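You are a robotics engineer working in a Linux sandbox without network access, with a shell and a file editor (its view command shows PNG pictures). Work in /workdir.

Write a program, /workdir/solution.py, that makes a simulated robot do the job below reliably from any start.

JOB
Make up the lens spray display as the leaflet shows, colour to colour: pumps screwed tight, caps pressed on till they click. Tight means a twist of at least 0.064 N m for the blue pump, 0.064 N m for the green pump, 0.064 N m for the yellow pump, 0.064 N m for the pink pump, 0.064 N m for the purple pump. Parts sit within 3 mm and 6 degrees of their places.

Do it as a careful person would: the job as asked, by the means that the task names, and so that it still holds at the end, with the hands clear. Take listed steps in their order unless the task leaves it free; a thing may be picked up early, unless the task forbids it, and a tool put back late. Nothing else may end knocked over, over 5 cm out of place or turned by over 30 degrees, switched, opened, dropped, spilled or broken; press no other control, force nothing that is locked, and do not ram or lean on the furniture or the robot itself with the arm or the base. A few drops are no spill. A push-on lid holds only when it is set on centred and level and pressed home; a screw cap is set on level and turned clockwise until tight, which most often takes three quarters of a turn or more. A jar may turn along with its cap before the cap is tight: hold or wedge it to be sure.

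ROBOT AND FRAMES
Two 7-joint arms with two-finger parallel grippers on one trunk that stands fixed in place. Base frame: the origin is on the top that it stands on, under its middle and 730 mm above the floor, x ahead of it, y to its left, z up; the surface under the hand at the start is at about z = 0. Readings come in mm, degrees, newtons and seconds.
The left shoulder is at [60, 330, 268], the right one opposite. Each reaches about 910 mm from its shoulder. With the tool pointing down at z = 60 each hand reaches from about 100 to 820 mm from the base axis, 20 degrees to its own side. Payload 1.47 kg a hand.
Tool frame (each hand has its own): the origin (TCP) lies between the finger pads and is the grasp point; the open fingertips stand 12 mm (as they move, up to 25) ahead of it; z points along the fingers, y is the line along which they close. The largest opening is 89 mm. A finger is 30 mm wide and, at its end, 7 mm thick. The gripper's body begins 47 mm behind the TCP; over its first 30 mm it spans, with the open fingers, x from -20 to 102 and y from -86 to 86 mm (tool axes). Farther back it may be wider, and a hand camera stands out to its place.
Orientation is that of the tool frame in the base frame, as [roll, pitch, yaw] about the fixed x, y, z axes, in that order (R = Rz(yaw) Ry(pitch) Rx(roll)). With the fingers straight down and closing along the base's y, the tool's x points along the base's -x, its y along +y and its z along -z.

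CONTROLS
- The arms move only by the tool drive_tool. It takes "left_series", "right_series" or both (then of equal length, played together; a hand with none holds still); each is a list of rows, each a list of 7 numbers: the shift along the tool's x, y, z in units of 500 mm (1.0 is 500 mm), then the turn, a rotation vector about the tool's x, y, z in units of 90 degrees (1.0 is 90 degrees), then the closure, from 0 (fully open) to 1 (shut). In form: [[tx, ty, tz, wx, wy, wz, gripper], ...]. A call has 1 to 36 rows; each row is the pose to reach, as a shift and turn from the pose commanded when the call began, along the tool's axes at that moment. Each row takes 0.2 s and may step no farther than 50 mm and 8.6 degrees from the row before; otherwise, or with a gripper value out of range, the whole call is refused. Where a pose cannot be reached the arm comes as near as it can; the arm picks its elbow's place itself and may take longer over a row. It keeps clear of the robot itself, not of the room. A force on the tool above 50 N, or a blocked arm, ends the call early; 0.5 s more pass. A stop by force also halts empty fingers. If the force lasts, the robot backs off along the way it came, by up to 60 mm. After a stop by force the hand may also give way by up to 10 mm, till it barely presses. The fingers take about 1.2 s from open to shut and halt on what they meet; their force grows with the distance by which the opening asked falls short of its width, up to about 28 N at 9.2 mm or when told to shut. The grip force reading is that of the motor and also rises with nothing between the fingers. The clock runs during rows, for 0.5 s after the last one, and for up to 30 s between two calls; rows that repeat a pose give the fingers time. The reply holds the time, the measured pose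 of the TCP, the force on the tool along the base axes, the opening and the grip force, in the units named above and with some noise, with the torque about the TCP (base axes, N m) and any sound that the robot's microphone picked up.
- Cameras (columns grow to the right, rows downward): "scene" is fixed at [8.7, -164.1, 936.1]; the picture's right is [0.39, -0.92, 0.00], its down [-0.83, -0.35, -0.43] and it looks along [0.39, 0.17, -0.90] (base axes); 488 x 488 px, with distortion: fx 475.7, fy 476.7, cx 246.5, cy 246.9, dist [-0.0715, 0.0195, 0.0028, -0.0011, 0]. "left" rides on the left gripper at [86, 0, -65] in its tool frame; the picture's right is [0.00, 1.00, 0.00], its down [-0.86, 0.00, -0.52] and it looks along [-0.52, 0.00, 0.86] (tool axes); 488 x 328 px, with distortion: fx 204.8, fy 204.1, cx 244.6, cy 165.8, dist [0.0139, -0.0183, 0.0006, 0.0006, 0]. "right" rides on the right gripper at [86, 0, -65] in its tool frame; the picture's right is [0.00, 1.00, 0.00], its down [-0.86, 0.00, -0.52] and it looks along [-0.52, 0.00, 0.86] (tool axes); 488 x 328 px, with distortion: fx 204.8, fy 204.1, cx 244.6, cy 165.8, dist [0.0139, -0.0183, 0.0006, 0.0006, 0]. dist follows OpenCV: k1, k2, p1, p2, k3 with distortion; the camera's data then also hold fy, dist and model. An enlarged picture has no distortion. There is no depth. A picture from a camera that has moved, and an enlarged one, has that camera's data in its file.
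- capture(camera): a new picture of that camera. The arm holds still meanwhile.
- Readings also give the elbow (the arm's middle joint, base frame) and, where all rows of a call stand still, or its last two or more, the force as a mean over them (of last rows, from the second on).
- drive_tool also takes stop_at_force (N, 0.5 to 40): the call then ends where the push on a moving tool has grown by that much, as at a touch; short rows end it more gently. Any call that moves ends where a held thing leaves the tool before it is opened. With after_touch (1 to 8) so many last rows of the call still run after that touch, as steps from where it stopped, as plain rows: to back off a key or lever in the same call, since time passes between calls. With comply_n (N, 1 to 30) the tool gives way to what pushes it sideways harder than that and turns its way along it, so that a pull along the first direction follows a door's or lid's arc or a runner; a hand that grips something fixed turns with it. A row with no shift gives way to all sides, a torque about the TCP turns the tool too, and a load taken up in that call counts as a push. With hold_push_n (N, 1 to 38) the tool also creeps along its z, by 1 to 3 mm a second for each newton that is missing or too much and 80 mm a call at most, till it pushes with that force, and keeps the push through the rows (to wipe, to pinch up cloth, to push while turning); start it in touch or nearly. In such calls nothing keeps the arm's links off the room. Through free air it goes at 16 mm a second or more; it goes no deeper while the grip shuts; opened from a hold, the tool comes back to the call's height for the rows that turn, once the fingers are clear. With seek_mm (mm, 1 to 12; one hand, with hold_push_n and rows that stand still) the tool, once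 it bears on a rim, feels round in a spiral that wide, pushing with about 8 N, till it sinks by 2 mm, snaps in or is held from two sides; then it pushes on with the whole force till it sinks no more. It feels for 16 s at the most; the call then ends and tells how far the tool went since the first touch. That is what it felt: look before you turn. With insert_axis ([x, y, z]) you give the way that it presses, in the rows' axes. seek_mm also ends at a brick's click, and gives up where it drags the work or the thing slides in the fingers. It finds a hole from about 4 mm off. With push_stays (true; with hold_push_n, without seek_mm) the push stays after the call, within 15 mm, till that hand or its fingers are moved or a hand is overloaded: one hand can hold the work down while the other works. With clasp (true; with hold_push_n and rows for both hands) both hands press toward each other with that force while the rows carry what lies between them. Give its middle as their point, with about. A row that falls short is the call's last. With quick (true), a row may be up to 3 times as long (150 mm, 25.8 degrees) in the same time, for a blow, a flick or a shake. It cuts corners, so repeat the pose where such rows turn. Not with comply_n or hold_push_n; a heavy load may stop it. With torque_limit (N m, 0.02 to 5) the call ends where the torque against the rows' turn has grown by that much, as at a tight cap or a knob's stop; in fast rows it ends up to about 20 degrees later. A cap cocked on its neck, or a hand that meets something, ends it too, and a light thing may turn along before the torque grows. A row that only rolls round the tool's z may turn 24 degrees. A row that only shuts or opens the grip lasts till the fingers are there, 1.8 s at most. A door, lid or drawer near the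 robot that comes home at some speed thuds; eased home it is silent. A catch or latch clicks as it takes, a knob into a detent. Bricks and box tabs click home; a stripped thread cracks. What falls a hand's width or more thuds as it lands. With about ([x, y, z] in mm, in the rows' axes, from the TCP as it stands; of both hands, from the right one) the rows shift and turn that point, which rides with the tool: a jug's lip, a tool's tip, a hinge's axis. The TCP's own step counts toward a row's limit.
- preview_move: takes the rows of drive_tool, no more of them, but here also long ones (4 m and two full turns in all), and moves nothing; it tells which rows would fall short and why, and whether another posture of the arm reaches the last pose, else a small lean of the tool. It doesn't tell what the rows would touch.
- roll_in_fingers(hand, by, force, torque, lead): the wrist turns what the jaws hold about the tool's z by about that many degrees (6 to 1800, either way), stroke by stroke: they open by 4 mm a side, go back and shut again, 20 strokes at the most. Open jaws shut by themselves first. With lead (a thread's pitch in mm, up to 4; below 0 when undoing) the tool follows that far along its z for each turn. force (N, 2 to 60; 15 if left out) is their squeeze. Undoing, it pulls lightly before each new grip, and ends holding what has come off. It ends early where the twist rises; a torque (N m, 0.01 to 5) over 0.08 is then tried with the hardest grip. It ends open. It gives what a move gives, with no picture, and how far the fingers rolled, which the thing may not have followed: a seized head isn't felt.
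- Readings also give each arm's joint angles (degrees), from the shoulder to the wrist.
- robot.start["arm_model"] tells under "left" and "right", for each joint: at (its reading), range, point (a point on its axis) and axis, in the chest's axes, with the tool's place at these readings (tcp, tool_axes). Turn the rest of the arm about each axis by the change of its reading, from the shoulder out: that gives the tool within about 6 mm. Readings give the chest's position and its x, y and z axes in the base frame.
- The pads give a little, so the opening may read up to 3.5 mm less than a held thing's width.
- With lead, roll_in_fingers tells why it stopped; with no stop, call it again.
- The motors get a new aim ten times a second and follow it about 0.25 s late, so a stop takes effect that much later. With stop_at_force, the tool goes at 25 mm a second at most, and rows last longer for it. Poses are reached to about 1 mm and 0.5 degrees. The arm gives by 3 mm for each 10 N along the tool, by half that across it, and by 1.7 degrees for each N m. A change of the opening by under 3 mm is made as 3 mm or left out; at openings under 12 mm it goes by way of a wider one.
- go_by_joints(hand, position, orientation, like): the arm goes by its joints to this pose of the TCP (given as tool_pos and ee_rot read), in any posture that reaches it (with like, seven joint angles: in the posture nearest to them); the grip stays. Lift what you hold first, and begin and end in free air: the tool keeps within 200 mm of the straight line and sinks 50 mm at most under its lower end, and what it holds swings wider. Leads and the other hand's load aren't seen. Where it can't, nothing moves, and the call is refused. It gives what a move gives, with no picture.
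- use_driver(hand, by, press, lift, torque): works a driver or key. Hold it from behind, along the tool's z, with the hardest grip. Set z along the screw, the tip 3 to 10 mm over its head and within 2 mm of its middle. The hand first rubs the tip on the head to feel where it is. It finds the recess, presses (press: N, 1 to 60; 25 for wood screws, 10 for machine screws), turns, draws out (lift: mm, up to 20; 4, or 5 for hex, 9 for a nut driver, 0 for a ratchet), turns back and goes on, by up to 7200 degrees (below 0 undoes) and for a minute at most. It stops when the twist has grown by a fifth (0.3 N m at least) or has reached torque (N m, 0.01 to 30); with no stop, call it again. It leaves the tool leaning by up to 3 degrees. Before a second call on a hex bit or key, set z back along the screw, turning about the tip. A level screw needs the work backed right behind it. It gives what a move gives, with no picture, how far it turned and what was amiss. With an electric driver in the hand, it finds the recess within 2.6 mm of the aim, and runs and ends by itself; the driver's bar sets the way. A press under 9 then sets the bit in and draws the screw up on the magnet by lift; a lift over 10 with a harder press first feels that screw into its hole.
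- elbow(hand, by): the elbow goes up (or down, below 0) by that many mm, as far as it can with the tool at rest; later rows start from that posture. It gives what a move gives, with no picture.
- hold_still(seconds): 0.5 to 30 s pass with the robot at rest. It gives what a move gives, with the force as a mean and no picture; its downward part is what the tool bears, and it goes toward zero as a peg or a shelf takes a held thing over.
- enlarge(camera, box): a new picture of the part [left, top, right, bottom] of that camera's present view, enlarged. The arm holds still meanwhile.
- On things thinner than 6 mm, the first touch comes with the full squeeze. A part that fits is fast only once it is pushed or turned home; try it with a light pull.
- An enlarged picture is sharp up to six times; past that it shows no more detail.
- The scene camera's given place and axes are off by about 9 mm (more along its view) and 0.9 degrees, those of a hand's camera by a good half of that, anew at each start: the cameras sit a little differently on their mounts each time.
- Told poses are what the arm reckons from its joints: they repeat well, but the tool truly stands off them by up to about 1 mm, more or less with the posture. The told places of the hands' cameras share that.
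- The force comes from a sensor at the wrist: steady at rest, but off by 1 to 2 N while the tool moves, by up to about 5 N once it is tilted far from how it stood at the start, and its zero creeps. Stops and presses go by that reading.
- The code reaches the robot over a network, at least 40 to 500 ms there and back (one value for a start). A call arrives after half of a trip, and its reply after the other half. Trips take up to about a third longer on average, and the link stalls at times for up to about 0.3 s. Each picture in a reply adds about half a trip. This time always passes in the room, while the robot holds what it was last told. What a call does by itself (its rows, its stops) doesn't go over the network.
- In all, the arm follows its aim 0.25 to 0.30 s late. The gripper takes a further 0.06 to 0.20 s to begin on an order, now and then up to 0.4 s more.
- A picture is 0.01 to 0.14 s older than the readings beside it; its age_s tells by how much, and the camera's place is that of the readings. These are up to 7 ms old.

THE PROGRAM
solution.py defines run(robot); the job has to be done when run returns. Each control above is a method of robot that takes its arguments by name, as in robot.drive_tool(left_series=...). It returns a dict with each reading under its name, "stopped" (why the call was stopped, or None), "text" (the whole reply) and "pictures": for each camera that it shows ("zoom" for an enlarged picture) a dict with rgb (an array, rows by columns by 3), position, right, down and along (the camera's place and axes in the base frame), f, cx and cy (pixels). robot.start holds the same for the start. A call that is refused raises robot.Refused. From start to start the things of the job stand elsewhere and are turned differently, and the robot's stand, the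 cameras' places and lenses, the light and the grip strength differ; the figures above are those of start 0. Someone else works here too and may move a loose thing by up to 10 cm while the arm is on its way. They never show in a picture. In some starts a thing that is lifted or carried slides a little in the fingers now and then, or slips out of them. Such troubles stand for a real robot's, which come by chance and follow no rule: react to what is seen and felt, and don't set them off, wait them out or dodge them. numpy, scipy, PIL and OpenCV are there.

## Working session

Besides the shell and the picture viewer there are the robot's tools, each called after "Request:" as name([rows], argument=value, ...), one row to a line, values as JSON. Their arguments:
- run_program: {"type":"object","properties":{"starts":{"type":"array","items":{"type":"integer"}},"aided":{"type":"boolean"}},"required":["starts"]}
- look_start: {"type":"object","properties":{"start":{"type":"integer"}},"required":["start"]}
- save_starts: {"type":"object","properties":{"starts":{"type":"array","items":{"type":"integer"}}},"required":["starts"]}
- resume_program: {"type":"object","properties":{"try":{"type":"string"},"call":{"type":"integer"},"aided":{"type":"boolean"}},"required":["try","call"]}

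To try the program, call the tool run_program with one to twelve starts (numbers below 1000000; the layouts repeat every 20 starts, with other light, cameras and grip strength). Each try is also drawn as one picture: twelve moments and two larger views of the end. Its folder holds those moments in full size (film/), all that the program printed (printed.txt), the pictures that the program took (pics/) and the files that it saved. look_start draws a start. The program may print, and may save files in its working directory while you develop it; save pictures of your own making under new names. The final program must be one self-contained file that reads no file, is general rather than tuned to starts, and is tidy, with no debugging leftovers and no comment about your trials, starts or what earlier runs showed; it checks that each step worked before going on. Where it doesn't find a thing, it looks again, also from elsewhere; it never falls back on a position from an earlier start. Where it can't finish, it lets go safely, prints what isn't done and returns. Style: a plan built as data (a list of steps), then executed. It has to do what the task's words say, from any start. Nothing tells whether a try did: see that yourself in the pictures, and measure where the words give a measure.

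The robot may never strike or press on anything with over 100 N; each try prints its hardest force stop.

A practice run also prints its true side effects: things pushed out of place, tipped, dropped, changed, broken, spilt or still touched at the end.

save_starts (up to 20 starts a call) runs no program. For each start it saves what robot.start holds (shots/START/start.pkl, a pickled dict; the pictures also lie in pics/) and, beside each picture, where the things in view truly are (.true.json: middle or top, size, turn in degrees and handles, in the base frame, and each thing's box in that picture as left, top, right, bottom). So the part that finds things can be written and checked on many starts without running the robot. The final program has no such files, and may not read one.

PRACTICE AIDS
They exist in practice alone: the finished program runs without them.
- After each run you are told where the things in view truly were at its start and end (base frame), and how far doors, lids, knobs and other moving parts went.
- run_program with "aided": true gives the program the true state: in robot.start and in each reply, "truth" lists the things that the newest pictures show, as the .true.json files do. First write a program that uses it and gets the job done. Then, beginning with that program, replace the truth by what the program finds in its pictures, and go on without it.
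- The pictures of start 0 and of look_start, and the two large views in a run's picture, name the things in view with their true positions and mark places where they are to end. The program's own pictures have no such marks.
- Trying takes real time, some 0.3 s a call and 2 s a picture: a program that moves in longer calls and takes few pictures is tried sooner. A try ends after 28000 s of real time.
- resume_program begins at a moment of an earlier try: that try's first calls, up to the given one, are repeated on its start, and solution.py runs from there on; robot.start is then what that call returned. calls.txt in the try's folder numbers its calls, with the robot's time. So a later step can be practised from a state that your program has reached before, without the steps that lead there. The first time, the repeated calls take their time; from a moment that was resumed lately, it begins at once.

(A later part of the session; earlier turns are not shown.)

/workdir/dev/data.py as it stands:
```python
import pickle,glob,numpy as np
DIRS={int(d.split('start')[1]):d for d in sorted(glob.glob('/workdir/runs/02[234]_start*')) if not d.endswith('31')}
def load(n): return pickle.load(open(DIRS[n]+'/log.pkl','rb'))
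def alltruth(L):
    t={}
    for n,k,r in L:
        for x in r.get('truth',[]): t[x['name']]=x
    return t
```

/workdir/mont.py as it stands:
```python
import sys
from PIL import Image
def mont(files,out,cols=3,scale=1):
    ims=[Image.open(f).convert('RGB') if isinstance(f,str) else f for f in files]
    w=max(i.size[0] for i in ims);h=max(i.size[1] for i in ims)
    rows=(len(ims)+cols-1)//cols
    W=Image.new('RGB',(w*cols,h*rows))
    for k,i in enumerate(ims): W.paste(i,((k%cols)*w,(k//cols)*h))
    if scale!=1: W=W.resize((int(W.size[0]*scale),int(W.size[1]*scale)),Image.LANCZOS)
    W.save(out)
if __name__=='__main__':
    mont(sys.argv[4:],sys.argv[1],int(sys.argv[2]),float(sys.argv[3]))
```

```bash
cd /workdir && cat src/c_vision.py
```

```text
# ---------------------------------------------------------------- pictures

# Hue, the difference in hue at which a tint has faded out, and the saturation at which it is full.
TINTS = {"blue": (215, 26, 0.55), "green": (131, 45, 0.42), "yellow": (49, 14, 0.62), "pink": (334, 30, 0.38),
         "purple": (265, 32, 0.42), "wood": (28, 14, 0.35), "navy": (213, 26, 0.42)}
LAYERS = (*TINTS, "white", "dark", "any")


def twist(six):
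    """A small move: three shifts and three turns."""
    return shift(*six[:3]) @ turn(*six[3:])


class View:
    """A picture from a hand's camera, split into layers that tell how well each pixel fits a tint."""

    def __init__(self, picture, hand, other_arm):
        self.hand, self.tool, self.width, self.other_arm = hand, hand.pose, hand.width, other_arm
        self.wide = "dist" in picture
        if hand.mount is None:
            told = shift(*picture["position"])
            told[:3, :3] = Rotation.from_matrix(
                np.transpose([picture[axis] for axis in ("right", "down", "along")])).as_matrix()
            hand.mount = inverse(self.tool) @ told
        self.focal, self.centre = picture["f"], np.array([picture["cx"], picture["cy"]])
        rgb = np.asarray(picture["rgb"], np.float32)
        if self.wide:
            lens = np.array([[self.focal, 0, picture["cx"]], [0, picture["fy"], picture["cy"]], [0, 0, 1]])
            plain = np.array([[self.focal, 0, picture["cx"]], [0, self.focal, picture["cy"]], [0, 0, 1]])
            maps = cv2.initUndistortRectifyMap(lens, np.array(picture["dist"], float), None, plain,
                                               rgb.shape[1::-1], cv2.CV_32FC1)
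            rgb = cv2.remap(rgb, *maps, cv2.INTER_CUBIC, borderMode=cv2.BORDER_REPLICATE).clip(0)
        rgb = cv2.GaussianBlur(rgb, (0, 0), 0.7) + 1
        if hand.cast is None:
            ratios = (rgb / rgb[..., 1:2])[rgb[..., 1] > 50]
            hand.cast = np.median(ratios[abs(ratios - 1).max(1) < 0.2], 0)
        self.rgb = rgb / hand.cast
        hue, saturation, value = cv2.split(cv2.cvtColor(self.rgb, cv2.COLOR_RGB2HSV))
        saturation *= value / (value + 3)
        layers = [np.clip(2 - 2 * abs(wrap(hue - middle)) / spread, 0, 1)
                  * np.clip((saturation / full - 0.35) / 0.65, 0, 1) for middle, spread, full in TINTS.values()]
        layers += [2.5 * np.log(self.rgb.min(2) + 8), -1.5 * np.log(value + 8), 4 * np.log(self.rgb.min(2) + 8)]
        self.layers = np.array(layers, np.float16)
        self.mask()

    @property
    def pose(self):
        return self.tool @ self.hand.mount

    def pixels(self, local):
        """Where points in the camera's frame appear."""
        return self.centre + self.focal * local[..., :2] / np.maximum(local[..., 2:], 1)

    def mask(self, fingers=True):
        """Marks as blind the picture's rim, and what the other arm and the hand's own fingers hide."""
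        blind = np.ones(self.rgb.shape[:2], np.uint8)
        blind[2:-2, 2:-2] = 0
        own = hand_spheres(round(self.width))
        own = own[(own[:, 3] < 11) & (abs(own[:, 0]) < 20) & fingers]
        local = apply(inverse(self.pose), np.vstack([apply(self.tool, own[:, :3]), self.other_arm[:, :3]]))
        for pixel, depth, radius in zip(self.pixels(local), local[:, 2], np.r_[own[:, 3], self.other_arm[:, 3]]):
            if depth > max(25, 2 * radius):
                cv2.circle(blind, pixel.round().astype(int).tolist(), int((radius + 1.5) * self.focal / depth), 1, -1)
        self.blind = blind.astype(bool)

    def cells(self, pixels):
        """The rows and columns nearest to the pixels."""
        height, width = self.blind.shape
        return (np.clip(pixels[..., 1] + 0.5, 0, height - 1).astype(int),
                np.clip(pixels[..., 0] + 0.5, 0, width - 1).astype(int))

    def sees(self, points, solids=()):
        """Which points lie in the picture with nothing in front of them."""
        seen = ~self.blind[self.cells(self.pixels(apply(inverse(self.pose), points)))]
        seen[seen] = unhidden(self.pose[:3, 3], points[seen], solids)
        return seen

    def box_round(self, points):
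        """The part of the picture, of its own shape, that holds the points."""
        pixels, size = self.pixels(apply(inverse(self.pose), points)), np.array(self.blind.shape[::-1])
        half = size / 2 * np.clip(((np.ptp(pixels, axis=0) + 16) / size).max(), 1 / 6, 1)
        middle = np.clip((pixels.min(0) + pixels.max(0)) / 2, half, size - half)
        return np.r_[middle - half, middle + half].round().astype(int).tolist()


def unhidden(eyes, points, solids):
    """Which lines of sight from the eyes to the points pass all the solids."""
    eyes, points = np.broadcast_arrays(eyes, points)
    seen = np.ones(len(points), bool)
    if not len(points):
        return seen
    start, sight = eyes.mean(0), (points - eyes).mean(0)
    spread = max(norm(eyes - start).max(), norm(points - start - sight).max())
    for pose, half, is_round in solids:
        aside = pose[:3, 3] - start
        aside -= sight * np.clip(aside @ sight / (sight @ sight), 0, 1)
        if norm(aside) < spread + norm(half) and seen.any():
            to_solid, half = inverse(pose), half - 1
            eye = apply(to_solid, eyes[seen])
            rays = apply(to_solid, points[seen]) - eye + 1e-9
            faces = (np.array([[-half], [half]]) - eye) / rays
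            enter, leave = np.maximum(faces.min(0).max(1), 0), np.minimum(faces.max(0).min(1), 1 - 2 / norm(rays))
            passes = enter > leave
            if is_round:
                nearest = np.clip(-(eye * rays)[:, :2].sum(1) / norm(rays[:, :2]) ** 2, enter, leave)
                passes |= norm((eye + nearest[:, None] * rays)[:, :2]) > half[0]
            seen[seen] = passes
    return seen


# ---------------------------------------------------------------- outlines

@dataclass
class Edges:
    """Points on the edges of a shape. An edge shows where its own face is seen and the face beyond it is not."""
    point: np.ndarray
    along: np.ndarray
    face: np.ndarray
    beyond: np.ndarray
    layer: np.ndarray

    def __add__(self, other):
        return Edges(*(np.concatenate(pair) for pair in zip(vars(self).values(), vars(other).values())))

    def above(self, z):
        return Edges(*(values[self.point[:, 2] > z] for values in vars(self).values()))

    def moved(self, pose):
        turned = (v @ pose[:3, :3].T for v in (self.along, self.face, self.beyond))
        return Edges(apply(pose, self.point), *turned, self.layer)

    def shown(self, view, poses, solids=()):
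        """The edge points that show at each of the poses: which pose, which point, its place in the camera's
        frame and the way out of its face in the picture."""
        to_camera = inverse(view.pose) @ poses
        eyes = inverse(to_camera)[:, :3, 3]
        own = eyes @ self.face.T > (self.point * self.face).sum(1)
        which, index = np.nonzero(own & (eyes @ self.beyond.T < (self.point * self.beyond).sum(1)))
        local = np.einsum("nab,nb->na", to_camera[which, :3, :3], self.point[index]) + to_camera[which, :3, 3]
        seen = view.sees(apply(view.pose, local), solids)
        which, index, local = which[seen], index[seen], local[seen]
        out = np.cross(local, np.einsum("nab,nb->na", to_camera[which, :3, :3], self.along[index]))[:, :2]
        return which, index, local, out / (norm(out)[:, None] + 1e-9)


def edge(a, b, face, beyond, tint, spacing):
    """The edge from a to b, which runs anticlockwise round its face."""
    count = max(1, round(norm(b - a) / spacing))
    points = a + (np.arange(count)[:, None] + 0.5) / count * (b - a)
    return Edges(points, *(np.tile(v, (count, 1)) for v in ((b - a) / norm(b - a), face, beyond)),
                 np.full(count, LAYERS.index(tint)))


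def joined(parts):
    return sum(parts[1:], parts[0])


def mark(corners, z, tint, spacing=5):
    """A patch of a tint that faces up."""
    up, ring = np.array([0, 0, 1.0]), np.c_[corners, np.full(len(corners), z)]
    return joined([edge(a, b, up, -up, tint, spacing) for a, b in zip(ring, np.roll(ring, -1, 0))])


def prism(corners, low, high, tint, spacing=4, ends="both"):
    """An upright prism; ends tells which of its rims are free: "low", "high", "both" or "none"."""
    up = np.array([0, 0, 1.0])
    foot, top = (np.c_[corners, np.full(len(corners), z)] for z in (low, high))
    sides = np.cross(foot - np.roll(foot, 1, 0), up)
    sides /= norm(sides)[:, None]
    lines = [(foot[k - 1], top[k - 1], sides[k - 1], sides[k]) for k in range(len(foot))]
    lines += [(top[k - 1], top[k], up, sides[k]) for k in range(len(foot)) if ends in ("high", "both")]
    lines += [(foot[k], foot[k - 1], -up, sides[k]) for k in range(len(foot)) if ends in ("low", "both")]
    return joined([edge(a, b, one, two, tint, spacing) + edge(b, a, two, one, tint, spacing)
                   for a, b, one, two in lines])


def circle(radius, x=0.0, y=0.0, count=16):
    angles = np.arange(count) * 2 * np.pi / count
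    return np.c_[np.cos(angles), np.sin(angles)] * radius * (1 + 3.3 / count ** 2) + (x, y)


def oblong(length, width, x=0.0, y=0.0):
    return np.array([(1, -1), (1, 1), (-1, 1), (-1, -1)]) * (length / 2, width / 2) + (x, y)


# ---------------------------------------------------------------- matching outlines to pictures

def drop(inner, outer, layer):
    """How much a layer falls across an edge; a face of any tint may as well be the darker side."""
    return np.clip(np.where(layer == LAYERS.index("any"), abs(inner - outer), inner - outer), -1, 1)


def likeness(views, edges, poses, solids=(), give=1.5):
    """For each pose, how well the outline fits the pictures, from 0 to 1. It may be off by give mm."""
    total, weight = np.zeros(len(poses)), np.zeros(len(poses))
    for view in views:
        which, index, local, out = edges.shown(view, poses, solids)
        scale = view.focal / norm(local)
        pixels, step = view.pixels(local), out * np.maximum(1.2, give * scale)[:, None]
        inner, outer = view.cells(pixels - step), view.cells(pixels + 1.5 * step)
        layer = edges.layer[index]
        contrast = drop(view.layers[(layer, *inner)], view.layers[(layer, *outer)], layer)
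        worth = np.minimum(scale, 2) ** 2 * ~view.blind[outer]
        total += np.bincount(which, contrast * worth, len(poses))
        weight += np.bincount(which, worth, len(poses))
    return total / (weight + 8)


def sightings(view, edges, pose, reach, solids=()):
    """Looks for each edge within reach mm of where it should be. For those that are found: the model's point,
    the normal of the plane of sight on which it lies, in the camera's frame, and how sure that is in mm."""
    _, index, local, out = edges.shown(view, pose[None], solids)
    scale = view.focal / norm(local)
    step = np.maximum(0.4, reach * scale / 10)
    pixels = view.pixels(local)[:, None] + out[:, None] * (step[:, None] * np.arange(-15, 16))[..., None]
    if not len(index):
        return np.zeros((0, 3)), np.zeros((0, 3)), np.zeros(0)
    colours = cv2.remap(view.rgb, pixels.astype(np.float32), None, cv2.INTER_LINEAR, borderMode=cv2.BORDER_REPLICATE)
    slope = norm(gaussian_filter1d(colours, 1.0, axis=1, order=1))[:, 4:-4]
    cells = view.cells(pixels)
    layer = edges.layer[index][:, None]
    tint, blind = view.layers[(layer, *cells)].astype(float), view.blind[cells]
    fall = drop(tint[:, :-8], tint[:, 8:], layer).clip(0) * ~(blind[:, :-8] | blind[:, 8:])
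    peak = (slope[:, 1:-1] >= slope[:, :-2]) & (slope[:, 1:-1] > slope[:, 2:])
    merit = peak * (fall * np.sqrt(slope))[:, 1:-1] * (1 - 0.005 * np.arange(-10, 11) ** 2)
    rows, best = np.arange(len(index)), merit.argmax(1) + 1
    before, here, after = (slope[rows, best + k] for k in (-1, 0, 1))
    offset = best - 11 + 0.5 * (before - after) / np.minimum(before - 2 * here + after, -1e-9)
    found = (merit.max(1) > 0) & (fall[rows, best] > 0.15)
    place = (pixels[:, 15] + out * (step * offset)[:, None] - view.centre)[found] / view.focal
    planes = np.c_[out[found], -(out[found] * place).sum(1)]
    return edges.point[index[found]], planes / norm(planes)[:, None], np.hypot(0.35 / scale[found], 0.12)


def misfit(view, pose, points, planes):
    """How far the points are off their planes of sight, and how that changes with a twist of the thing
    and with a twist of the camera."""
    to_camera = inverse(view.pose) @ pose
    local, normals = apply(to_camera, points), planes @ to_camera[:3, :3]
    return ((local * planes).sum(1), np.c_[normals, np.radians(np.cross(points, normals))],
            -np.c_[planes, np.radians(np.cross(local, planes))])


def settle(gaps, slopes, spread, play, done):
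    """The change that best closes the gaps, outliers aside. Play tells how far each unknown may lie from
    its first guess, and done how far it has gone already."""
    play, change = np.maximum(play, 1e-4), np.zeros(len(play))
    for _ in range(6):
        weights = 1 / (spread ** 2 + (gaps + slopes @ change) ** 2)
        change = np.linalg.solve((slopes.T * weights) @ slopes + np.diag(play ** -2),
                                 -(slopes.T * weights) @ gaps - done / play ** 2)
    return change


def fit(views, edges, pose, play, reaches=(6, 4, 2.5, 1.5), solids=()):
    """Moves the pose till the outline lies on the edges in the pictures."""
    done = np.zeros(6)
    for reach in reaches:
        rows = []
        for view in views:
            points, planes, spread = sightings(view, edges, pose, reach, solids)
            rows.append((*misfit(view, pose, points, planes)[:2], np.hypot(spread, reach / 8)))
        change = settle(*map(np.concatenate, zip(*rows)), np.array(play, float), done)
        pose, done = pose @ twist(change), done + change
    return pose


GRID = 4.0
TABLE_X, TABLE_Y = np.arange(-40, 760, GRID), np.arange(-560, 560, GRID)


def plan_view(views, tint, z, solids=()):
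    """How much the views agree that there is a tint at this height, over the whole table."""
    points = np.stack(np.meshgrid(TABLE_X, TABLE_Y, [z]), -1).reshape(-1, 3)
    total, weight = np.zeros(len(points)), np.zeros(len(points))
    for view in views:
        seen = view.sees(points, solids)
        local = apply(inverse(view.pose), points[seen])
        worth = (view.focal / norm(local)) ** 2 * ((view.pose[2, 3] - z) / norm(local)) ** 2
        total[seen] += worth * view.layers[(LAYERS.index(tint), *view.cells(view.pixels(local)))]
        weight[seen] += worth
    return (total / (weight + 0.02)).reshape(len(TABLE_Y), -1).astype(np.float32)


def spots(plan, length, width, count, rim=10):
    """The level poses at which an oblong of this size stands out most in a plan view."""
    span = np.arange(-(n := int((length / 2 + width / 2 + rim) / GRID)), n + 1) * GRID
    x, y = np.meshgrid(span, span)
    yaws = np.arange(0, 180, 180 if length == width else 4)
    scores = []
    for angle in np.radians(yaws):
        out = np.maximum(abs(x * np.cos(angle) + y * np.sin(angle)) - length / 2,
                         abs(y * np.cos(angle) - x * np.sin(angle)) - width / 2)
        inner, outer = out <= 0, (out > 0) & (out <= rim)
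        scores.append(cv2.filter2D(plan, -1, inner / inner.sum() - 0.6 * outer / outer.sum()))
    best = np.max(scores, 0)
    rows, columns = np.nonzero((best == cv2.dilate(best, np.ones((7, 7)))) & (best > 0.05))
    order = np.argsort(-best[rows, columns])[:count]
    yaw = yaws[np.argmax(scores, 0)]
    return [flat(TABLE_X[c], TABLE_Y[r], yaw[r, c]) for r, c in zip(rows[order], columns[order])]
```

```bash
cd /workdir && cat src/e_finding.py; cat dev/rep.py dev/off.py
```

```text
# ---------------------------------------------------------------- finding things

ON_TABLE = (20, 20, 0, 0, 0, 20)


@dataclass
class Stance:
    """A way in which a part can rest: its pose over a spot of the table, the height at which its colour shows,
    and the turns that differ."""
    rest: np.ndarray
    height: float
    yaws: range


STANCES = {
    "bottle": [Stance(shift(), 66, range(0, 90, 15)), Stance(shift(-14, 0, 14) @ turn(y=90), 24, range(0, 360, 10))],
    "pump": [Stance(shift(-8, 0, COLLAR_RADIUS) @ turn(y=90), 12, range(0, 360, 10)),
             Stance(shift(z=HOLDER_HEIGHT), HOLDER_HEIGHT + 8, range(1)),
             Stance(shift(-8, 0, 15.1) @ turn(y=104.6), 13, range(0, 360, 10))],
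    "cap": [Stance(shift(), 14, range(1)), Stance(shift(-12, 0, 10) @ turn(y=90), 12, range(0, 180, 15))],
}


def around(pose, far, step, yaws=(0,)):
    """Level poses on a grid round a pose."""
    span = np.arange(-far, far + step / 2, step)
    return np.array([pose @ shift(x, y) for x, y in product(span, span)])[:, None] @ [turn(z=yaw) for yaw in yaws]


def match(views, edges, guesses, play=ON_TABLE, solids=(), give=3.0):
    """Fits the outline, beginning at the best of the guesses; gives how well it then fits, and its pose."""
    guesses = np.reshape(guesses, (-1, 4, 4))
    rough = [view for view in views if view.wide] or views
    scores = likeness(rough, edges, guesses, solids, give)
    if scores.max() < 0.06:
        return 0.0, guesses[0]
    pose = fit(views, edges, guesses[scores.argmax()], play, (2 * give, give, 2, 1.5), solids)
    return likeness(views, edges, pose[None], solids)[0], pose


def best(matches):
    return max(matches, key=lambda found: found[0], default=(0.0, None))


def calibrate(views):
    """Finds how the cameras sit on the hands, from how they see the block and the open fingers; gives the
    block's pose."""
    edges, seen = outline("block"), []
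    guesses = np.reshape([around(spot, 15, 5, (0, 180)) for spot in block_spots(views)], (-1, 4, 4))
    if not len(guesses):
        raise Trouble("the block is not found")
    block = guesses[likeness([view for view in views if view.wide], edges, guesses, give=5).argmax()]
    for view in views:
        score, pose = match([view], edges, around(block, 20, 5, (-3, 0, 3)), (20, 20, 10, 1.5, 1.5, 20))
        if score > 0.5:
            seen.append((view, *sightings(view, edges, pose, 2)))
    hands = list(dict.fromkeys(view.hand for view in views))
    if any(sum(view.hand is hand for view, *_ in seen) < 2 for hand in hands):
        raise Trouble("the block is not seen well enough")
    play = np.r_[50, 50, 0.2, 0, 0, 50, np.tile((6, 6, 6, 0.6, 0.6, 0.6), len(hands))]
    done = np.zeros(len(play))
    for view in views:
        view.mask(fingers=False)
    for reach in (0, 0, 6, 4, 2, 1.5):
        fingers = [(view, *sightings(view, finger_edges(view.width), view.tool, reach)) for view in views if reach]
        rows = []
        for k, (view, points, planes, spread) in enumerate(seen + fingers):
            on_block = k < len(seen)
            gaps, by_thing, by_camera = misfit(view, block if on_block else view.tool, points, planes)
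            slopes = np.hstack([by_thing * on_block] + [by_camera * (hand is view.hand) for hand in hands])
            rows.append((gaps, slopes, np.hypot(spread, 3 if on_block else reach / 8)))
        change = settle(*map(np.concatenate, zip(*rows)), play, done)
        done, block = done + change, block @ twist(change[:6])
        for hand, step in zip(hands, change[6:].reshape(-1, 6)):
            hand.mount = hand.mount @ twist(step)
    for view in views:
        view.mask()
    return block


def block_spots(views):
    return spots(plan_view(views, "wood", BLOCK_HEIGHT - 8), 260, 80, 4)


def find_block(views, block, solids):
    return best(match(views, block.edges, around(spot, 15, 5, (0, 180)), solids=solids, give=4)
                for spot in block_spots(views))


def find_holder(views):
    plan = plan_view(views, "wood", HOLDER_HEIGHT)
    return best(match(views, outline("holder"), around(spot, 8, 4), give=4) for spot in spots(plan, 270, 44, 3))


def find_card(views):
    """The card in its stand, by the stand's wood or by the card's dark band."""
    guesses = spots(plan_view(views, "wood", 4), 220, 40, 10) + spots(plan_view(views, "navy", 136), 200, 24, 2)
    return best(match(views, outline("card"), around(spot @ shift(z=3), 24, 8, (-4, 0, 4)), (20, 20, 0, 2, 0, 20), give=4)
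                for spot in guesses)


def find_leaflets(views):
    """The leaflets that lean at the back of the table."""
    guesses = around(shift(550, 0), 0, 1, (-94, -90, -86)).reshape(1, -1, 4, 4)
    guesses = (np.array([shift(x, y) for x in range(-120, 130, 10) for y in range(-300, 760, 12)])[:, None] @ guesses)
    guesses = guesses.reshape(-1, 4, 4)
    scores = likeness([view for view in views if view.wide], outline("leaflet"), guesses, give=7)
    found = []
    for _ in range(2):
        score, pose = best(match(views, outline("leaflet"), guesses[k], give=8) for k in np.argsort(-scores)[:6])
        if score > 0.4:
            found.append(pose)
        scores[abs(guesses[:, 1, 3] - pose[1, 3]) < 400] = -1
    return found


def find_clutter(views, known, leaflets):
    """Solids over the wooden racks that are no part of this job. A rack by a leaflet holds tall things."""
    plan = np.minimum(plan_view(views, "wood", 8), plan_view(views, "wood", 24)) > 0.5
    x, y = np.meshgrid(TABLE_X, TABLE_Y)
    points = np.stack([x, y, np.full(x.shape, 10)], -1)
    plan &= (x > 120) & (y > -380)
    for pose, half, _ in known:
        plan &= (abs(apply(inverse(pose), points)) > half + 22).any(-1)
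    plan = cv2.morphologyEx(plan.astype(np.uint8), cv2.MORPH_CLOSE, np.ones((13, 3)))
    racks = [((TABLE_X[c] - 6, TABLE_Y[r] - 6), (TABLE_X[c + w - 1] + 6, TABLE_Y[r + h - 1] + 6))
             for c, r, w, h, area in cv2.connectedComponentsWithStats(plan)[2][1:] if area > 100 and h > 20]
    solids = []
    for (left, near), (right, far) in racks:
        far += 300 * (far > TABLE_Y[-5])
        tall = any(abs(pose[0, 3] - right) < 45 for pose in leaflets)
        solids.append(box(shift(), (left, near, 0), (right, far, HOLDER_HEIGHT if tall else 32)))
        if tall:
            solids.append(box(shift(), (left, near + 20, 0), (right + 20, far, 175)))
    if len(racks) > 1:
        solids.append(box(shift(), (*np.min([low for low, _ in racks], 0), 0), (*np.max([high for _, high in racks], 0), 15)))
    return solids


def find_part(views, part, solids, others):
    """The best match for a part, away from the other things of its colour."""
    rough = [view for view in views if view.wide] or views
    found = []
    for stance in STANCES[part.kind]:
        if best(found)[0] > 0.6:
            break
        edges = part.edges.moved(stance.rest)
        for spot in spots(plan_view(rough, part.colour, stance.height, solids), 22, 22, 6):
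            score, pose = match(views, edges, around(spot, 3, 3, stance.yaws), ON_TABLE, solids, 2.5)
            if not any(inside(other.solids(), apply(pose, (0, 0, stance.height)), 4) for other in others):
                found.append((score, pose @ stance.rest))
            if best(found)[0] > 0.6:
                break
    score, pose = best(found)
    if part.kind == "cap" and score:
        mouths = likeness(views, CAP_MOUTH, np.array([pose, pose @ CAP_FLIPPED]), solids)
        if mouths[1] > mouths[0] + 0.25 * (lean(pose) < 45):
            pose = pose @ CAP_FLIPPED
    return score, pose


def is_lying_pump(thing):
    return thing.kind == "pump" and lean(thing.pose) > 45 and thing.pose[2, 3] < 20


def match_in_place(views, thing, solids):
    """Fits a thing that has moved little, and only over the table. Whether a lying pump has tipped onto its head
    shows only from two sides."""
    ground = flat(*thing.pose[:2, 3], heading(thing.pose[:, 2]))
    rests = [inverse(ground) @ thing.pose]
    if is_lying_pump(thing) and len({view.hand for view in views}) > 1:
        rests += [shift(8) @ stance.rest for stance in STANCES["pump"] if 5 < abs(lean(stance.rest) - lean(thing.pose)) < 45]
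    spin = 0 if thing.kind in ("pump", "cap") and abs(thing.pose[2, 2]) > 0.7 else 5
    found = []
    for k, rest in enumerate(rests):
        score, pose = match(views, thing.edges.moved(rest), around(ground, 6, 2), (5, 5, 0, 0, 0, spin), solids, 2)
        found.append((score - 0.04 * k, pose @ rest))
    return best(found)


def match_in_hand(views, part, tool, grasp, solids):
    """The grasp as it is now. Between the pads a part can slide and tip; that is believed only if it shows clearly."""
    pivot = grasp.copy()
    pivot[:3, 3] = 0, 0, apply(grasp, (0, 0, 18))[2]
    edges, held = outline(part.kind, part.colour, pale="any").moved(inverse(pivot)), tool @ inverse(grasp) @ pivot

    def moves(shifts, turns):
        places = np.array([held @ shift(x, 0, z) for x, z in product(shifts, shifts)])
        return (places[:, None] @ [turn(y=angle) for angle in turns]).reshape(-1, 4, 4)

    same = likeness(views, edges, moves(np.arange(-1, 1.1, 0.5), (-1.5, 0, 1.5)), solids, 0.8).max()
    guesses = moves(np.arange(-9, 9.1, 1.2), range(-21, 22, 3))
    poses = np.array([fit(views, edges, guesses[k], (3, 0.3, 3, 0.4, 6, 0.4), (1.5, 1, 0.7), solids)
                      for k in np.argsort(-likeness(views, edges, guesses, give=0.8))[:5]])
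    scores = likeness(views, edges, poses, solids, 0.8)
    slid = scores.max() > max(0.4, same + 0.1)
    return pivot @ inverse(poses[scores.argmax()]) @ tool if slid else grasp


def inside(solids, point, margin=0.0):
    return any((abs(apply(inverse(pose), point)) < half + margin).all() for pose, half, _ in solids)
"""views of a traced run (rgb from the PNGs), cameras calibrated as in the run"""
exec(open('/workdir/dev/off.py').read())
import os
def runlog(d):
    L=pickle.load(open(f'/workdir/runs/{d}/log.pkl','rb'))
    return L
def view_at(d,L,i,H):
    """i: call number (1-based)"""
    a,k,r=L[i];last=next(L[j][2] for j in range(i,-1,-1) if not isinstance(L[j][2],str) and 'left_tool_pos' in L[j][2])
    h=H[k['camera']];h.set(last);name,p=list(r['pictures'].items())[0]
    allf=sorted([f for f in glob.glob(f'/workdir/runs/{d}/pics/*.png') if not os.path.basename(f).startswith('000')],key=lambda f:int(os.path.basename(f).split('_')[0]))
    n=sum(len(x[2].get('pictures',{})) for x in L[1:i] if not isinstance(x[2],str))
    fs=[allf[n]];assert fs[0].endswith(name+'.png'),(fs,name)
    p=dict(p,rgb=np.array(Image.open(fs[0]).convert('RGB')))
    v=View(p,h,NO_ARM);v.box=k.get('box');v.i=i;v.truth={t['name']:t for t in r.get('truth',[])};return v
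def shots(L): return [i for i,(a,k,r) in enumerate(L) if a in('capture','enlarge') and not isinstance(r,str) and k['camera']!='scene']
def opened(d):
    L=runlog(d);H={n:FH(n) for n in HANDS};c=f'/tmp/cal_{d}.pkl'
    if os.path.exists(c):
        m,blk=pickle.load(open(c,'rb'))
        for n in H: H[n].mount,H[n].cast=m[n]
    else:
        V=[view_at(d,L,i,H) for i in shots(L)[:24]]
        blk=calibrate(V);pickle.dump(({n:(H[n].mount,H[n].cast) for n in H},blk),open(c,'wb'))
    return L,H,blk
"""offline helpers: exec the sources, build views from logs"""
import sys,glob,time;sys.path[:0]=['/workdir/dev','/workdir']
for f in sorted(glob.glob('/workdir/src/[a-z]_*.py')): exec(compile(open(f).read(),f,'exec'))
from data import *
from mont import mont
from PIL import Image
np.set_printoptions(precision=2,suppress=True,linewidth=200)
class FH:
    def __init__(s,name): s.name=name;s.mount=None;s.cast=None
    def set(s,r):
        s.pose=shift(*r[s.name+'_tool_pos']);s.pose[:3,:3]=Rotation.from_euler('xyz',r[s.name+'_ee_rot'],degrees=True).as_matrix();s.width=r[s.name+'_gripper_width']
def views_of(L,H=None):
    H=H or {n:FH(n) for n in HANDS};out=[];last=None
    for i,(a,k,r) in enumerate(L):
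        if 'left_tool_pos' in r: last=r
        if a in('capture','enlarge') and k['camera']!='scene':
            h=H[k['camera']];h.set(last);v=View(list(r['pictures'].values())[0],h,NO_ARM);v.box=k.get('box');v.i=i;v.truth={t['name']:t for t in r.get('truth',[])};out.append(v)
    return H,out
def draw(v,items,scale=2,solids=(),reach=None,gain=1.3):
    im=np.clip(255*(v.rgb/255)**(1/gain),0,255).astype(np.uint8);im[v.blind,0]=np.minimum(im[v.blind,0].astype(int)+25,255)
    im=cv2.resize(im,None,fx=scale,fy=scale,interpolation=cv2.INTER_CUBIC)
    for e,p in items:
        _,i,loc,out=e.shown(v,p[None],solids)
        for u,o in zip(v.pixels(loc),out):
            a=(u+.5)*scale-.5;cv2.line(im,tuple((a*16).astype(int).tolist()),tuple(((a+o*2.5)*16).astype(int).tolist()),(255,0,0),1,cv2.LINE_AA,4)
    return Image.fromarray(im)
def tpose(t): return flat(t['centre'][0],t['centre'][1],t['yaw'])

def survey_views(n):
    L=load(n);H,V=views_of(L);T=alltruth(L);cal=pickle.load(open('/tmp/cal.pkl','rb'))[n]
    for k in H:H[k].mount=cal[0][k]
    for v in V:v.mask()
    return H,V,T,cal[1]
def crop(v,items,X,half,size=300,solids=(),gain=1.3):
    l=apply(inverse(v.pose),X);u=v.pixels(l);r=half*v.focal/l[2];k=size/2/r
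    M=np.array([[k,0,size/2-k*u[0]],[0,k,size/2-k*u[1]]])
    im=np.clip(255*(v.rgb/255)**(1/gain),0,255).astype(np.uint8);im[v.blind,0]=np.minimum(im[v.blind,0].astype(int)+25,255)
    im=cv2.warpAffine(im,M,(size,size),flags=cv2.INTER_CUBIC)
    for e,p in items:
        _,i,loc,out=e.shown(v,p[None],solids)
        for a,o in zip(v.pixels(loc)@M[:,:2].T+M[:,2],out):
            cv2.line(im,tuple((a*16).astype(int).tolist()),tuple(((a+o*2)*16).astype(int).tolist()),(255,0,0),1,cv2.LINE_AA,4)
    return Image.fromarray(im)
def bestview(V,X,k=0):
    c=[v for v in V if v.sees(np.array([X])).all()]
    return sorted(c,key=lambda v:-v.focal/norm(v.pose[:3,3]-X))[min(k,len(c)-1)]
```

```bash
cd /workdir && cat src/b_motion.py
```

```text
# ---------------------------------------------------------------- keeping clear

LINK_MARGIN = 8.0
TRAVEL_MARGIN = 14.0
JOINT_SLACK = 8.0
LEAST_WRIST_BEND = 15.0
MOST_LEAN_OF_BOTTLE = 25.0


def box(pose, low, high, is_round=False):
    """A solid: the frame of its middle, its half sizes, and whether it is round about its z."""
    low, high = np.array(low, float), np.array(high, float)
    return pose @ shift(*(low + high) / 2), (high - low) / 2, is_round


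# The camera mast on the trunk.
MAST = [box(shift(), (-45, -45, 0), (45, 45, 90)), box(shift(), (-135, -27, 70), (78, 27, 118)),
        box(shift(-25, 0, 110) @ turn(y=-14), (-32, -18, 0), (32, 18, 900))]
# The arms' pedestals, as wide as the robot takes them to be when it keeps clear of itself.
PEDESTALS = [box(shift(73, y), (-radius, -radius, 0), (radius, radius, top), is_round=True)
             for y in (-333, 333) for radius, top in ((70, 95), (60, 330))]
WRIST = np.array([[0, 0, -150, 54.0]])
NO_ARM = np.array([[0, 0, 5000, 1.0]])


class Space:
    """The room as one arm meets it, with a given opening and load."""

    def __init__(self, arm, solids, other_arm, width, load=None):
        self.arm, self.other_arm = arm, other_arm
        poses, self.halves, self.is_round = map(np.array, zip(*solids))
        self.frames = inverse(poses)
        reach = np.einsum("nab,nb->na", abs(poses[:, :3, :3]), self.halves)
        self.lows, self.highs = poses[:, :3, 3] - reach, poses[:, :3, 3] + reach
        self.hand = hand_spheres(round(width))
        if load is not None:
            self.hand = np.vstack([self.hand, load])
        self.bulky = (self.hand[:, 3] > 8) | (np.arange(len(self.hand)) % 7 == 0)

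    def room_gap(self, centres, radii):
        """For each set of spheres, the least gap to the table and the solids; 40 stands for ample."""
        points, radii = centres.reshape(-1, 3), np.tile(radii, len(centres))
        gaps = np.minimum((points[:, 2] - radii) * np.where(radii < 5, 4, 1), 40.0)
        low, high = points - radii[:, None] - 40, points + radii[:, None] + 40
        for k in np.flatnonzero(((self.lows < high.max(0)) & (self.highs > low.min(0))).all(1)):
            near = np.flatnonzero((low[:, 2] < self.highs[k, 2]) & (high[:, 1] > self.lows[k, 1])
                                  & (low[:, 1] < self.highs[k, 1]) & (high[:, 0] > self.lows[k, 0])
                                  & (low[:, 0] < self.highs[k, 0]))
            local = abs(apply(self.frames[k], points[near]))
            if self.is_round[k]:
                local[:, 0], local[:, 1] = norm(local[:, :2]), 0
            out = local - self.halves[k]
            distance = norm(np.maximum(out, 0)) + np.minimum(out.max(1), 0)
            gaps[near] = np.minimum(gaps[near], distance - radii[near])
        return gaps.reshape(len(centres), -1).min(1)

    @staticmethod
    def sphere_gap(a, a_radii, b, b_radii):
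        square = (a * a).sum(-1)[..., None] + (b * b).sum(-1)[..., None, :] - 2 * a @ np.swapaxes(b, -1, -2)
        return (np.sqrt(np.maximum(square, 0)) - a_radii[:, None] - b_radii).min((-1, -2))

    def hand_centres(self, poses):
        return apply_all(poses, self.hand[:, :3])

    def hand_gap(self, poses):
        centres = self.hand_centres(np.asarray(poses))
        to_other = self.sphere_gap(centres[:, self.bulky], self.hand[self.bulky, 3],
                                   self.other_arm[:, :3], self.other_arm[:, 3])
        return np.minimum(self.room_gap(centres, self.hand[:, 3]), to_other - LINK_MARGIN)

    def link_gap(self, joints):
        """The least gap of the links to the room, to the other arm and to their own arm, less a margin."""
        centres, tool = self.arm.spheres(joints)
        link, radii = self.arm.sphere_link, LINK_SPHERES[:, 4]
        moving, outer, inner = link >= 3, link >= 6, link <= 3
        hand, hand_radii = self.hand_centres(tool)[:, self.bulky], self.hand[self.bulky, 3]
        forearm = (link == 4) | (link == 5)
        return np.min([
            self.room_gap(centres[:, moving], radii[moving]) - LINK_MARGIN,
            self.sphere_gap(centres, radii, self.other_arm[:, :3], self.other_arm[:, 3]) - 20,
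            self.sphere_gap(centres[:, outer], radii[outer], centres[:, inner], radii[inner]),
            self.sphere_gap(centres[:, forearm], radii[forearm], centres[:, link <= 1], radii[link <= 1]),
            self.sphere_gap(centres[:, link == 5], radii[link == 5], centres[:, link == 2], radii[link == 2]) + 10,
            self.sphere_gap(hand, hand_radii, centres[:, link <= 5], radii[link <= 5]) - LINK_MARGIN], 0)

    def follow(self, joints, poses):
        """Leads postures along straight moves through the poses: where they end, and their least slack."""
        slack = self.arm.slack(joints)
        for a, b in zip(poses, poses[1:]):
            step = inverse(a) @ b
            parts = int(max(norm(step[:3, 3]) / 35, norm(rotvec(step)) / 20)) + 1
            for k in range(1, parts + 1):
                if not (slack > 0).any():
                    return joints, slack
                before = joints
                joints, reached = self.arm.solve(between(a, b, k / parts), joints, rounds=4)
                smooth = abs(joints - before).max(1) < 32
                slack = np.where(reached & smooth & (self.link_gap(joints) > 0),
                                 np.minimum(slack, self.arm.slack(joints)), -1)
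        return joints, slack

    def postures(self, poses, near):
        """Postures at the first pose from which the arm can go straight through the others, best first."""
        natural = np.array([[50, -20, -20, 120, -10, 75, 0], [75, -35, -50, 125, -25, 85, 0],
                            [10, -20, 25, 125, 10, 75, 0], [40, 20, 0, 90, 0, 70, 0],
                            [100, -50, -75, 130, -50, 90, 0], [-20, -55, 65, 135, 45, 90, 0],
                            [50, -10, -20, 130, -70, 50, 0], [50, -10, 0, 130, 70, 50, 0],
                            [0, -60, 0, 150, 0, 100, 0], [95, 20, -10, 100, 0, 70, 0]], float)
        seeds = np.vstack([near, near] + [natural + (0, 0, 0, 0, 0, 0, roll) for roll in (-120, 0, 120)])
        seeds[1, 6] *= -1
        joints, reached = self.arm.solve(poses[0], seeds, rounds=28, ease=0.12)
        joints = joints[reached & (joints[:, 5] > LEAST_WRIST_BEND)]
        if len(joints):
            joints = joints[self.link_gap(joints) > 4]
        if not len(joints):
            return joints
        _, slack = self.follow(joints, poses)
        odd = (abs(joints - natural[0]) * (0.5, 0.6, 0.6, 0.3, 0.6, 0.3, 0.1)).sum(1)
        cost = odd + 0.25 * abs(joints - near).max(1) + 4 * np.maximum(0, 30 - slack)
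        cost += 4 * np.maximum(0, 30 - abs(joints[:, 5]))
        good = slack > JOINT_SLACK
        return joints[good][np.argsort(cost[good])]

    def route(self, start, goal, rng, upright=None):
        """Postures between which the joints can go straight from start to goal, or None.

        Upright is a direction in the tool frame that has to keep pointing up."""
        arm = self.arm
        ends = np.array([start, goal])
        margin = min(TRAVEL_MARGIN, 0.7 * self.hand_gap(arm.tool(ends)).min() - 0.5)
        link_margin = min(0.0, self.link_gap(ends).min() - 2)

        def clear(joints):
            tool = arm.tool(joints)
            far = np.minimum(*(norm(tool[:, :3, 3] - end[:3, 3]) for end in arm.tool(ends)))
            good = self.hand_gap(tool) > np.minimum(TRAVEL_MARGIN, margin + 0.15 * far)
            if upright is not None:
                good &= tool[:, 2, :3] @ upright > np.cos(np.radians(MOST_LEAN_OF_BOTTLE))
            return good & (self.link_gap(joints) > link_margin)

        def free(a, b):
            line = np.linspace(a, b, int(abs(b - a).max() / 1.5) + 3)[1:-1]
            return all(clear(line[k::4]).all() for k in (2, 0, 1, 3) if len(line[k::4]))

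        nodes, known = ends, {}
        for spread in (None, 0, 15, 35, 60):
            if spread is not None:
                parts = np.r_[0, 0, 0, 1, 1, 1, rng.random(24)][:, None]
                seeds = start + (goal - start) * parts + rng.normal(0, 1, (30, 7)) * spread
                poses = arm.tool(seeds)
                poses[:, 2, 3] = np.maximum(poses[:, 2, 3], ends_height := arm.tool(ends)[:, 2, 3].min())
                poses[:, 2, 3] += np.tile([40, 100, 190], 10) * (poses[:, 2, 3] < ends_height + 250)
                if upright is not None:
                    for pose in poses:
                        right = Rotation.align_vectors([0, 0, 1], pose[:3, :3] @ upright)[0]
                        pose[:3, :3] = right.as_matrix() @ pose[:3, :3]
                more, reached = arm.solve(poses, seeds, rounds=12)
                nodes = np.vstack([nodes, more[reached & clear(more)]])
            for _ in range(40):
                path = self.shortest(nodes, known)
                if path is None:
                    break
                for i, j in zip(path, path[1:]):
                    if (i, j) not in known:
                        known[i, j] = known[j, i] = free(nodes[i], nodes[j])
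                if all(known[edge] for edge in zip(path, path[1:])):
                    return nodes[path]
        return None

    @staticmethod
    def shortest(nodes, known):
        """The shortest way from node 0 to node 1 over edges not known to be blocked."""
        cost = norm((nodes[:, None] - nodes) * (1, 1, 1, 1, 0.7, 0.7, 0.4)) + 25
        for edge, is_free in known.items():
            cost[edge] = cost[edge] * 0.8 if is_free else np.inf
        total = np.r_[0, np.full(len(nodes) - 1, np.inf)]
        came = np.zeros(len(nodes), int)
        for _ in range(5):
            offer = total[:, None] + cost
            came = np.where(offer.min(0) < total, offer.argmin(0), came)
            total = np.minimum(total, offer.min(0))
        if not np.isfinite(total[1]):
            return None
        path = [1]
        while path[0]:
            path.insert(0, came[path[0]])
        return path


# ---------------------------------------------------------------- moving

class Link:
    """The line to the robot; it keeps the newest readings."""

    def __init__(self, robot):
        self.robot, self.reading = robot, robot.start

    def call(self, control, **arguments):
        try:
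            reply = getattr(self.robot, control)(**arguments)
        except self.robot.Refused as why:
            raise Trouble(f"{control} was refused: {why}") from None
        if "left_tool_pos" in reply:
            self.reading = reply
        return reply


class Hand:
    """One arm with its gripper and camera: readings and plain moves."""

    def __init__(self, link, name):
        start = link.robot.start
        chest = shift(*start["chest position"])
        chest[:3, :3] = np.transpose(start["chest axes"])
        self.link, self.name = link, name
        self.arm = Arm(start["arm_model"][name], chest)
        self.closure = float(np.clip(1 - self.width / FULL_OPENING, 0, 1))
        self.mount = None       # the camera's pose in the tool frame
        self.cast = None        # the camera's colour cast
        self.parking = None     # the posture in which the arm is out of the way
        self.load = None        # the thing in the fingers
        self.grasp = None       # the tool's pose in that thing's frame

    def read(self, what):
        return np.array(self.link.reading[f"{self.name}_{what}"], float)

    @property
    def pose(self):
        pose = shift(*self.read("tool_pos"))
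        pose[:3, :3] = Rotation.from_euler("xyz", self.read("ee_rot"), degrees=True).as_matrix()
        return pose

    @property
    def height(self):
        return float(self.read("tool_pos")[2])

    @property
    def load_pose(self):
        return self.pose @ inverse(self.grasp)

    @property
    def joints(self):
        return self.read("joint angles")

    @property
    def width(self):
        return float(self.read("gripper_width"))

    def spheres(self, joints):
        centres, tool = self.arm.spheres(joints[None])
        hand = hand_spheres(round(self.width))
        hand = hand[(hand[:, 3] > 8) | (np.arange(len(hand)) % 5 == 0)]
        return np.r_[np.c_[centres[0], LINK_SPHERES[:, 4]], np.c_[apply(tool[0], hand[:, :3]), hand[:, 3] + 4]]

    def play(self, shifts, turns, **options):
        rows = np.c_[np.divide(shifts, 500), np.divide(turns, 90), np.full(len(shifts), self.closure)]
        return self.link.call("drive_tool", **{f"{self.name}_series": rows.round(6).tolist()}, **options)

    def drive(self, poses, **options):
        """Plays any number of poses as rows, till one is stopped."""
        for first in range(0, len(poses), 36):
            steps = inverse(self.pose) @ np.array(poses[first:first + 36])
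            reply = self.play(steps[:, :3, 3], rotvec(steps), **options)
            if reply["stopped"]:
                return reply
        short = "out of reach" in reply["text"] and differ(self.pose, poses[-1], 2, 2)
        return {**reply, "stopped": f"the {self.name} arm cannot get there" if short else None}

    def roll(self, angle, pace, **options):
        """Turns about the tool's z, at most pace degrees a row."""
        turns = np.linspace((0, 0, 0), (0, 0, angle), int(abs(angle) / pace) + 2)[1:]
        return self.play(np.zeros_like(turns), turns, **options)

    def line(self, *goals, pace=30.0, turn_pace=7.0, **options):
        """Goes straight through the goals, at most pace mm and turn_pace degrees a row."""
        poses = []
        for a, b in zip((self.pose, *goals), goals):
            step = inverse(a) @ b
            count = int(max(norm(step[:3, 3]) / pace, norm(rotvec(step)) / turn_pace)) + 1
            poses += [between(a, b, k / count) for k in range(1, count + 1)]
        return self.drive(poses, **options)

    def rise(self, height, **options):
        return self.line(shift(z=height) @ self.pose, **options)

    def grip(self, width):
        self.closure = float(np.clip(1 - width / FULL_OPENING, 0, 1))
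        return self.drive([self.pose])

    def swing(self, joints):
        """Goes to a posture by the joints; where that is refused, by rows along the same way."""
        pose = self.arm.tool(joints[None])[0]
        try:
            return self.link.call("go_by_joints", hand=self.name, position=pose[:3, 3].tolist(),
                                  orientation=roll_pitch_yaw(pose), like=joints.tolist())
        except Trouble:
            way = self.arm.tool(np.linspace(self.joints, joints, 200))
            steps = inverse(way[:-1]) @ way[1:]
            rows = np.cumsum(np.maximum(norm(steps[:, :3, 3]) / 30, norm(rotvec(steps)) / 6))
            return self.drive([*way[1:][np.diff(rows.astype(int), prepend=0) > 0], pose])
```

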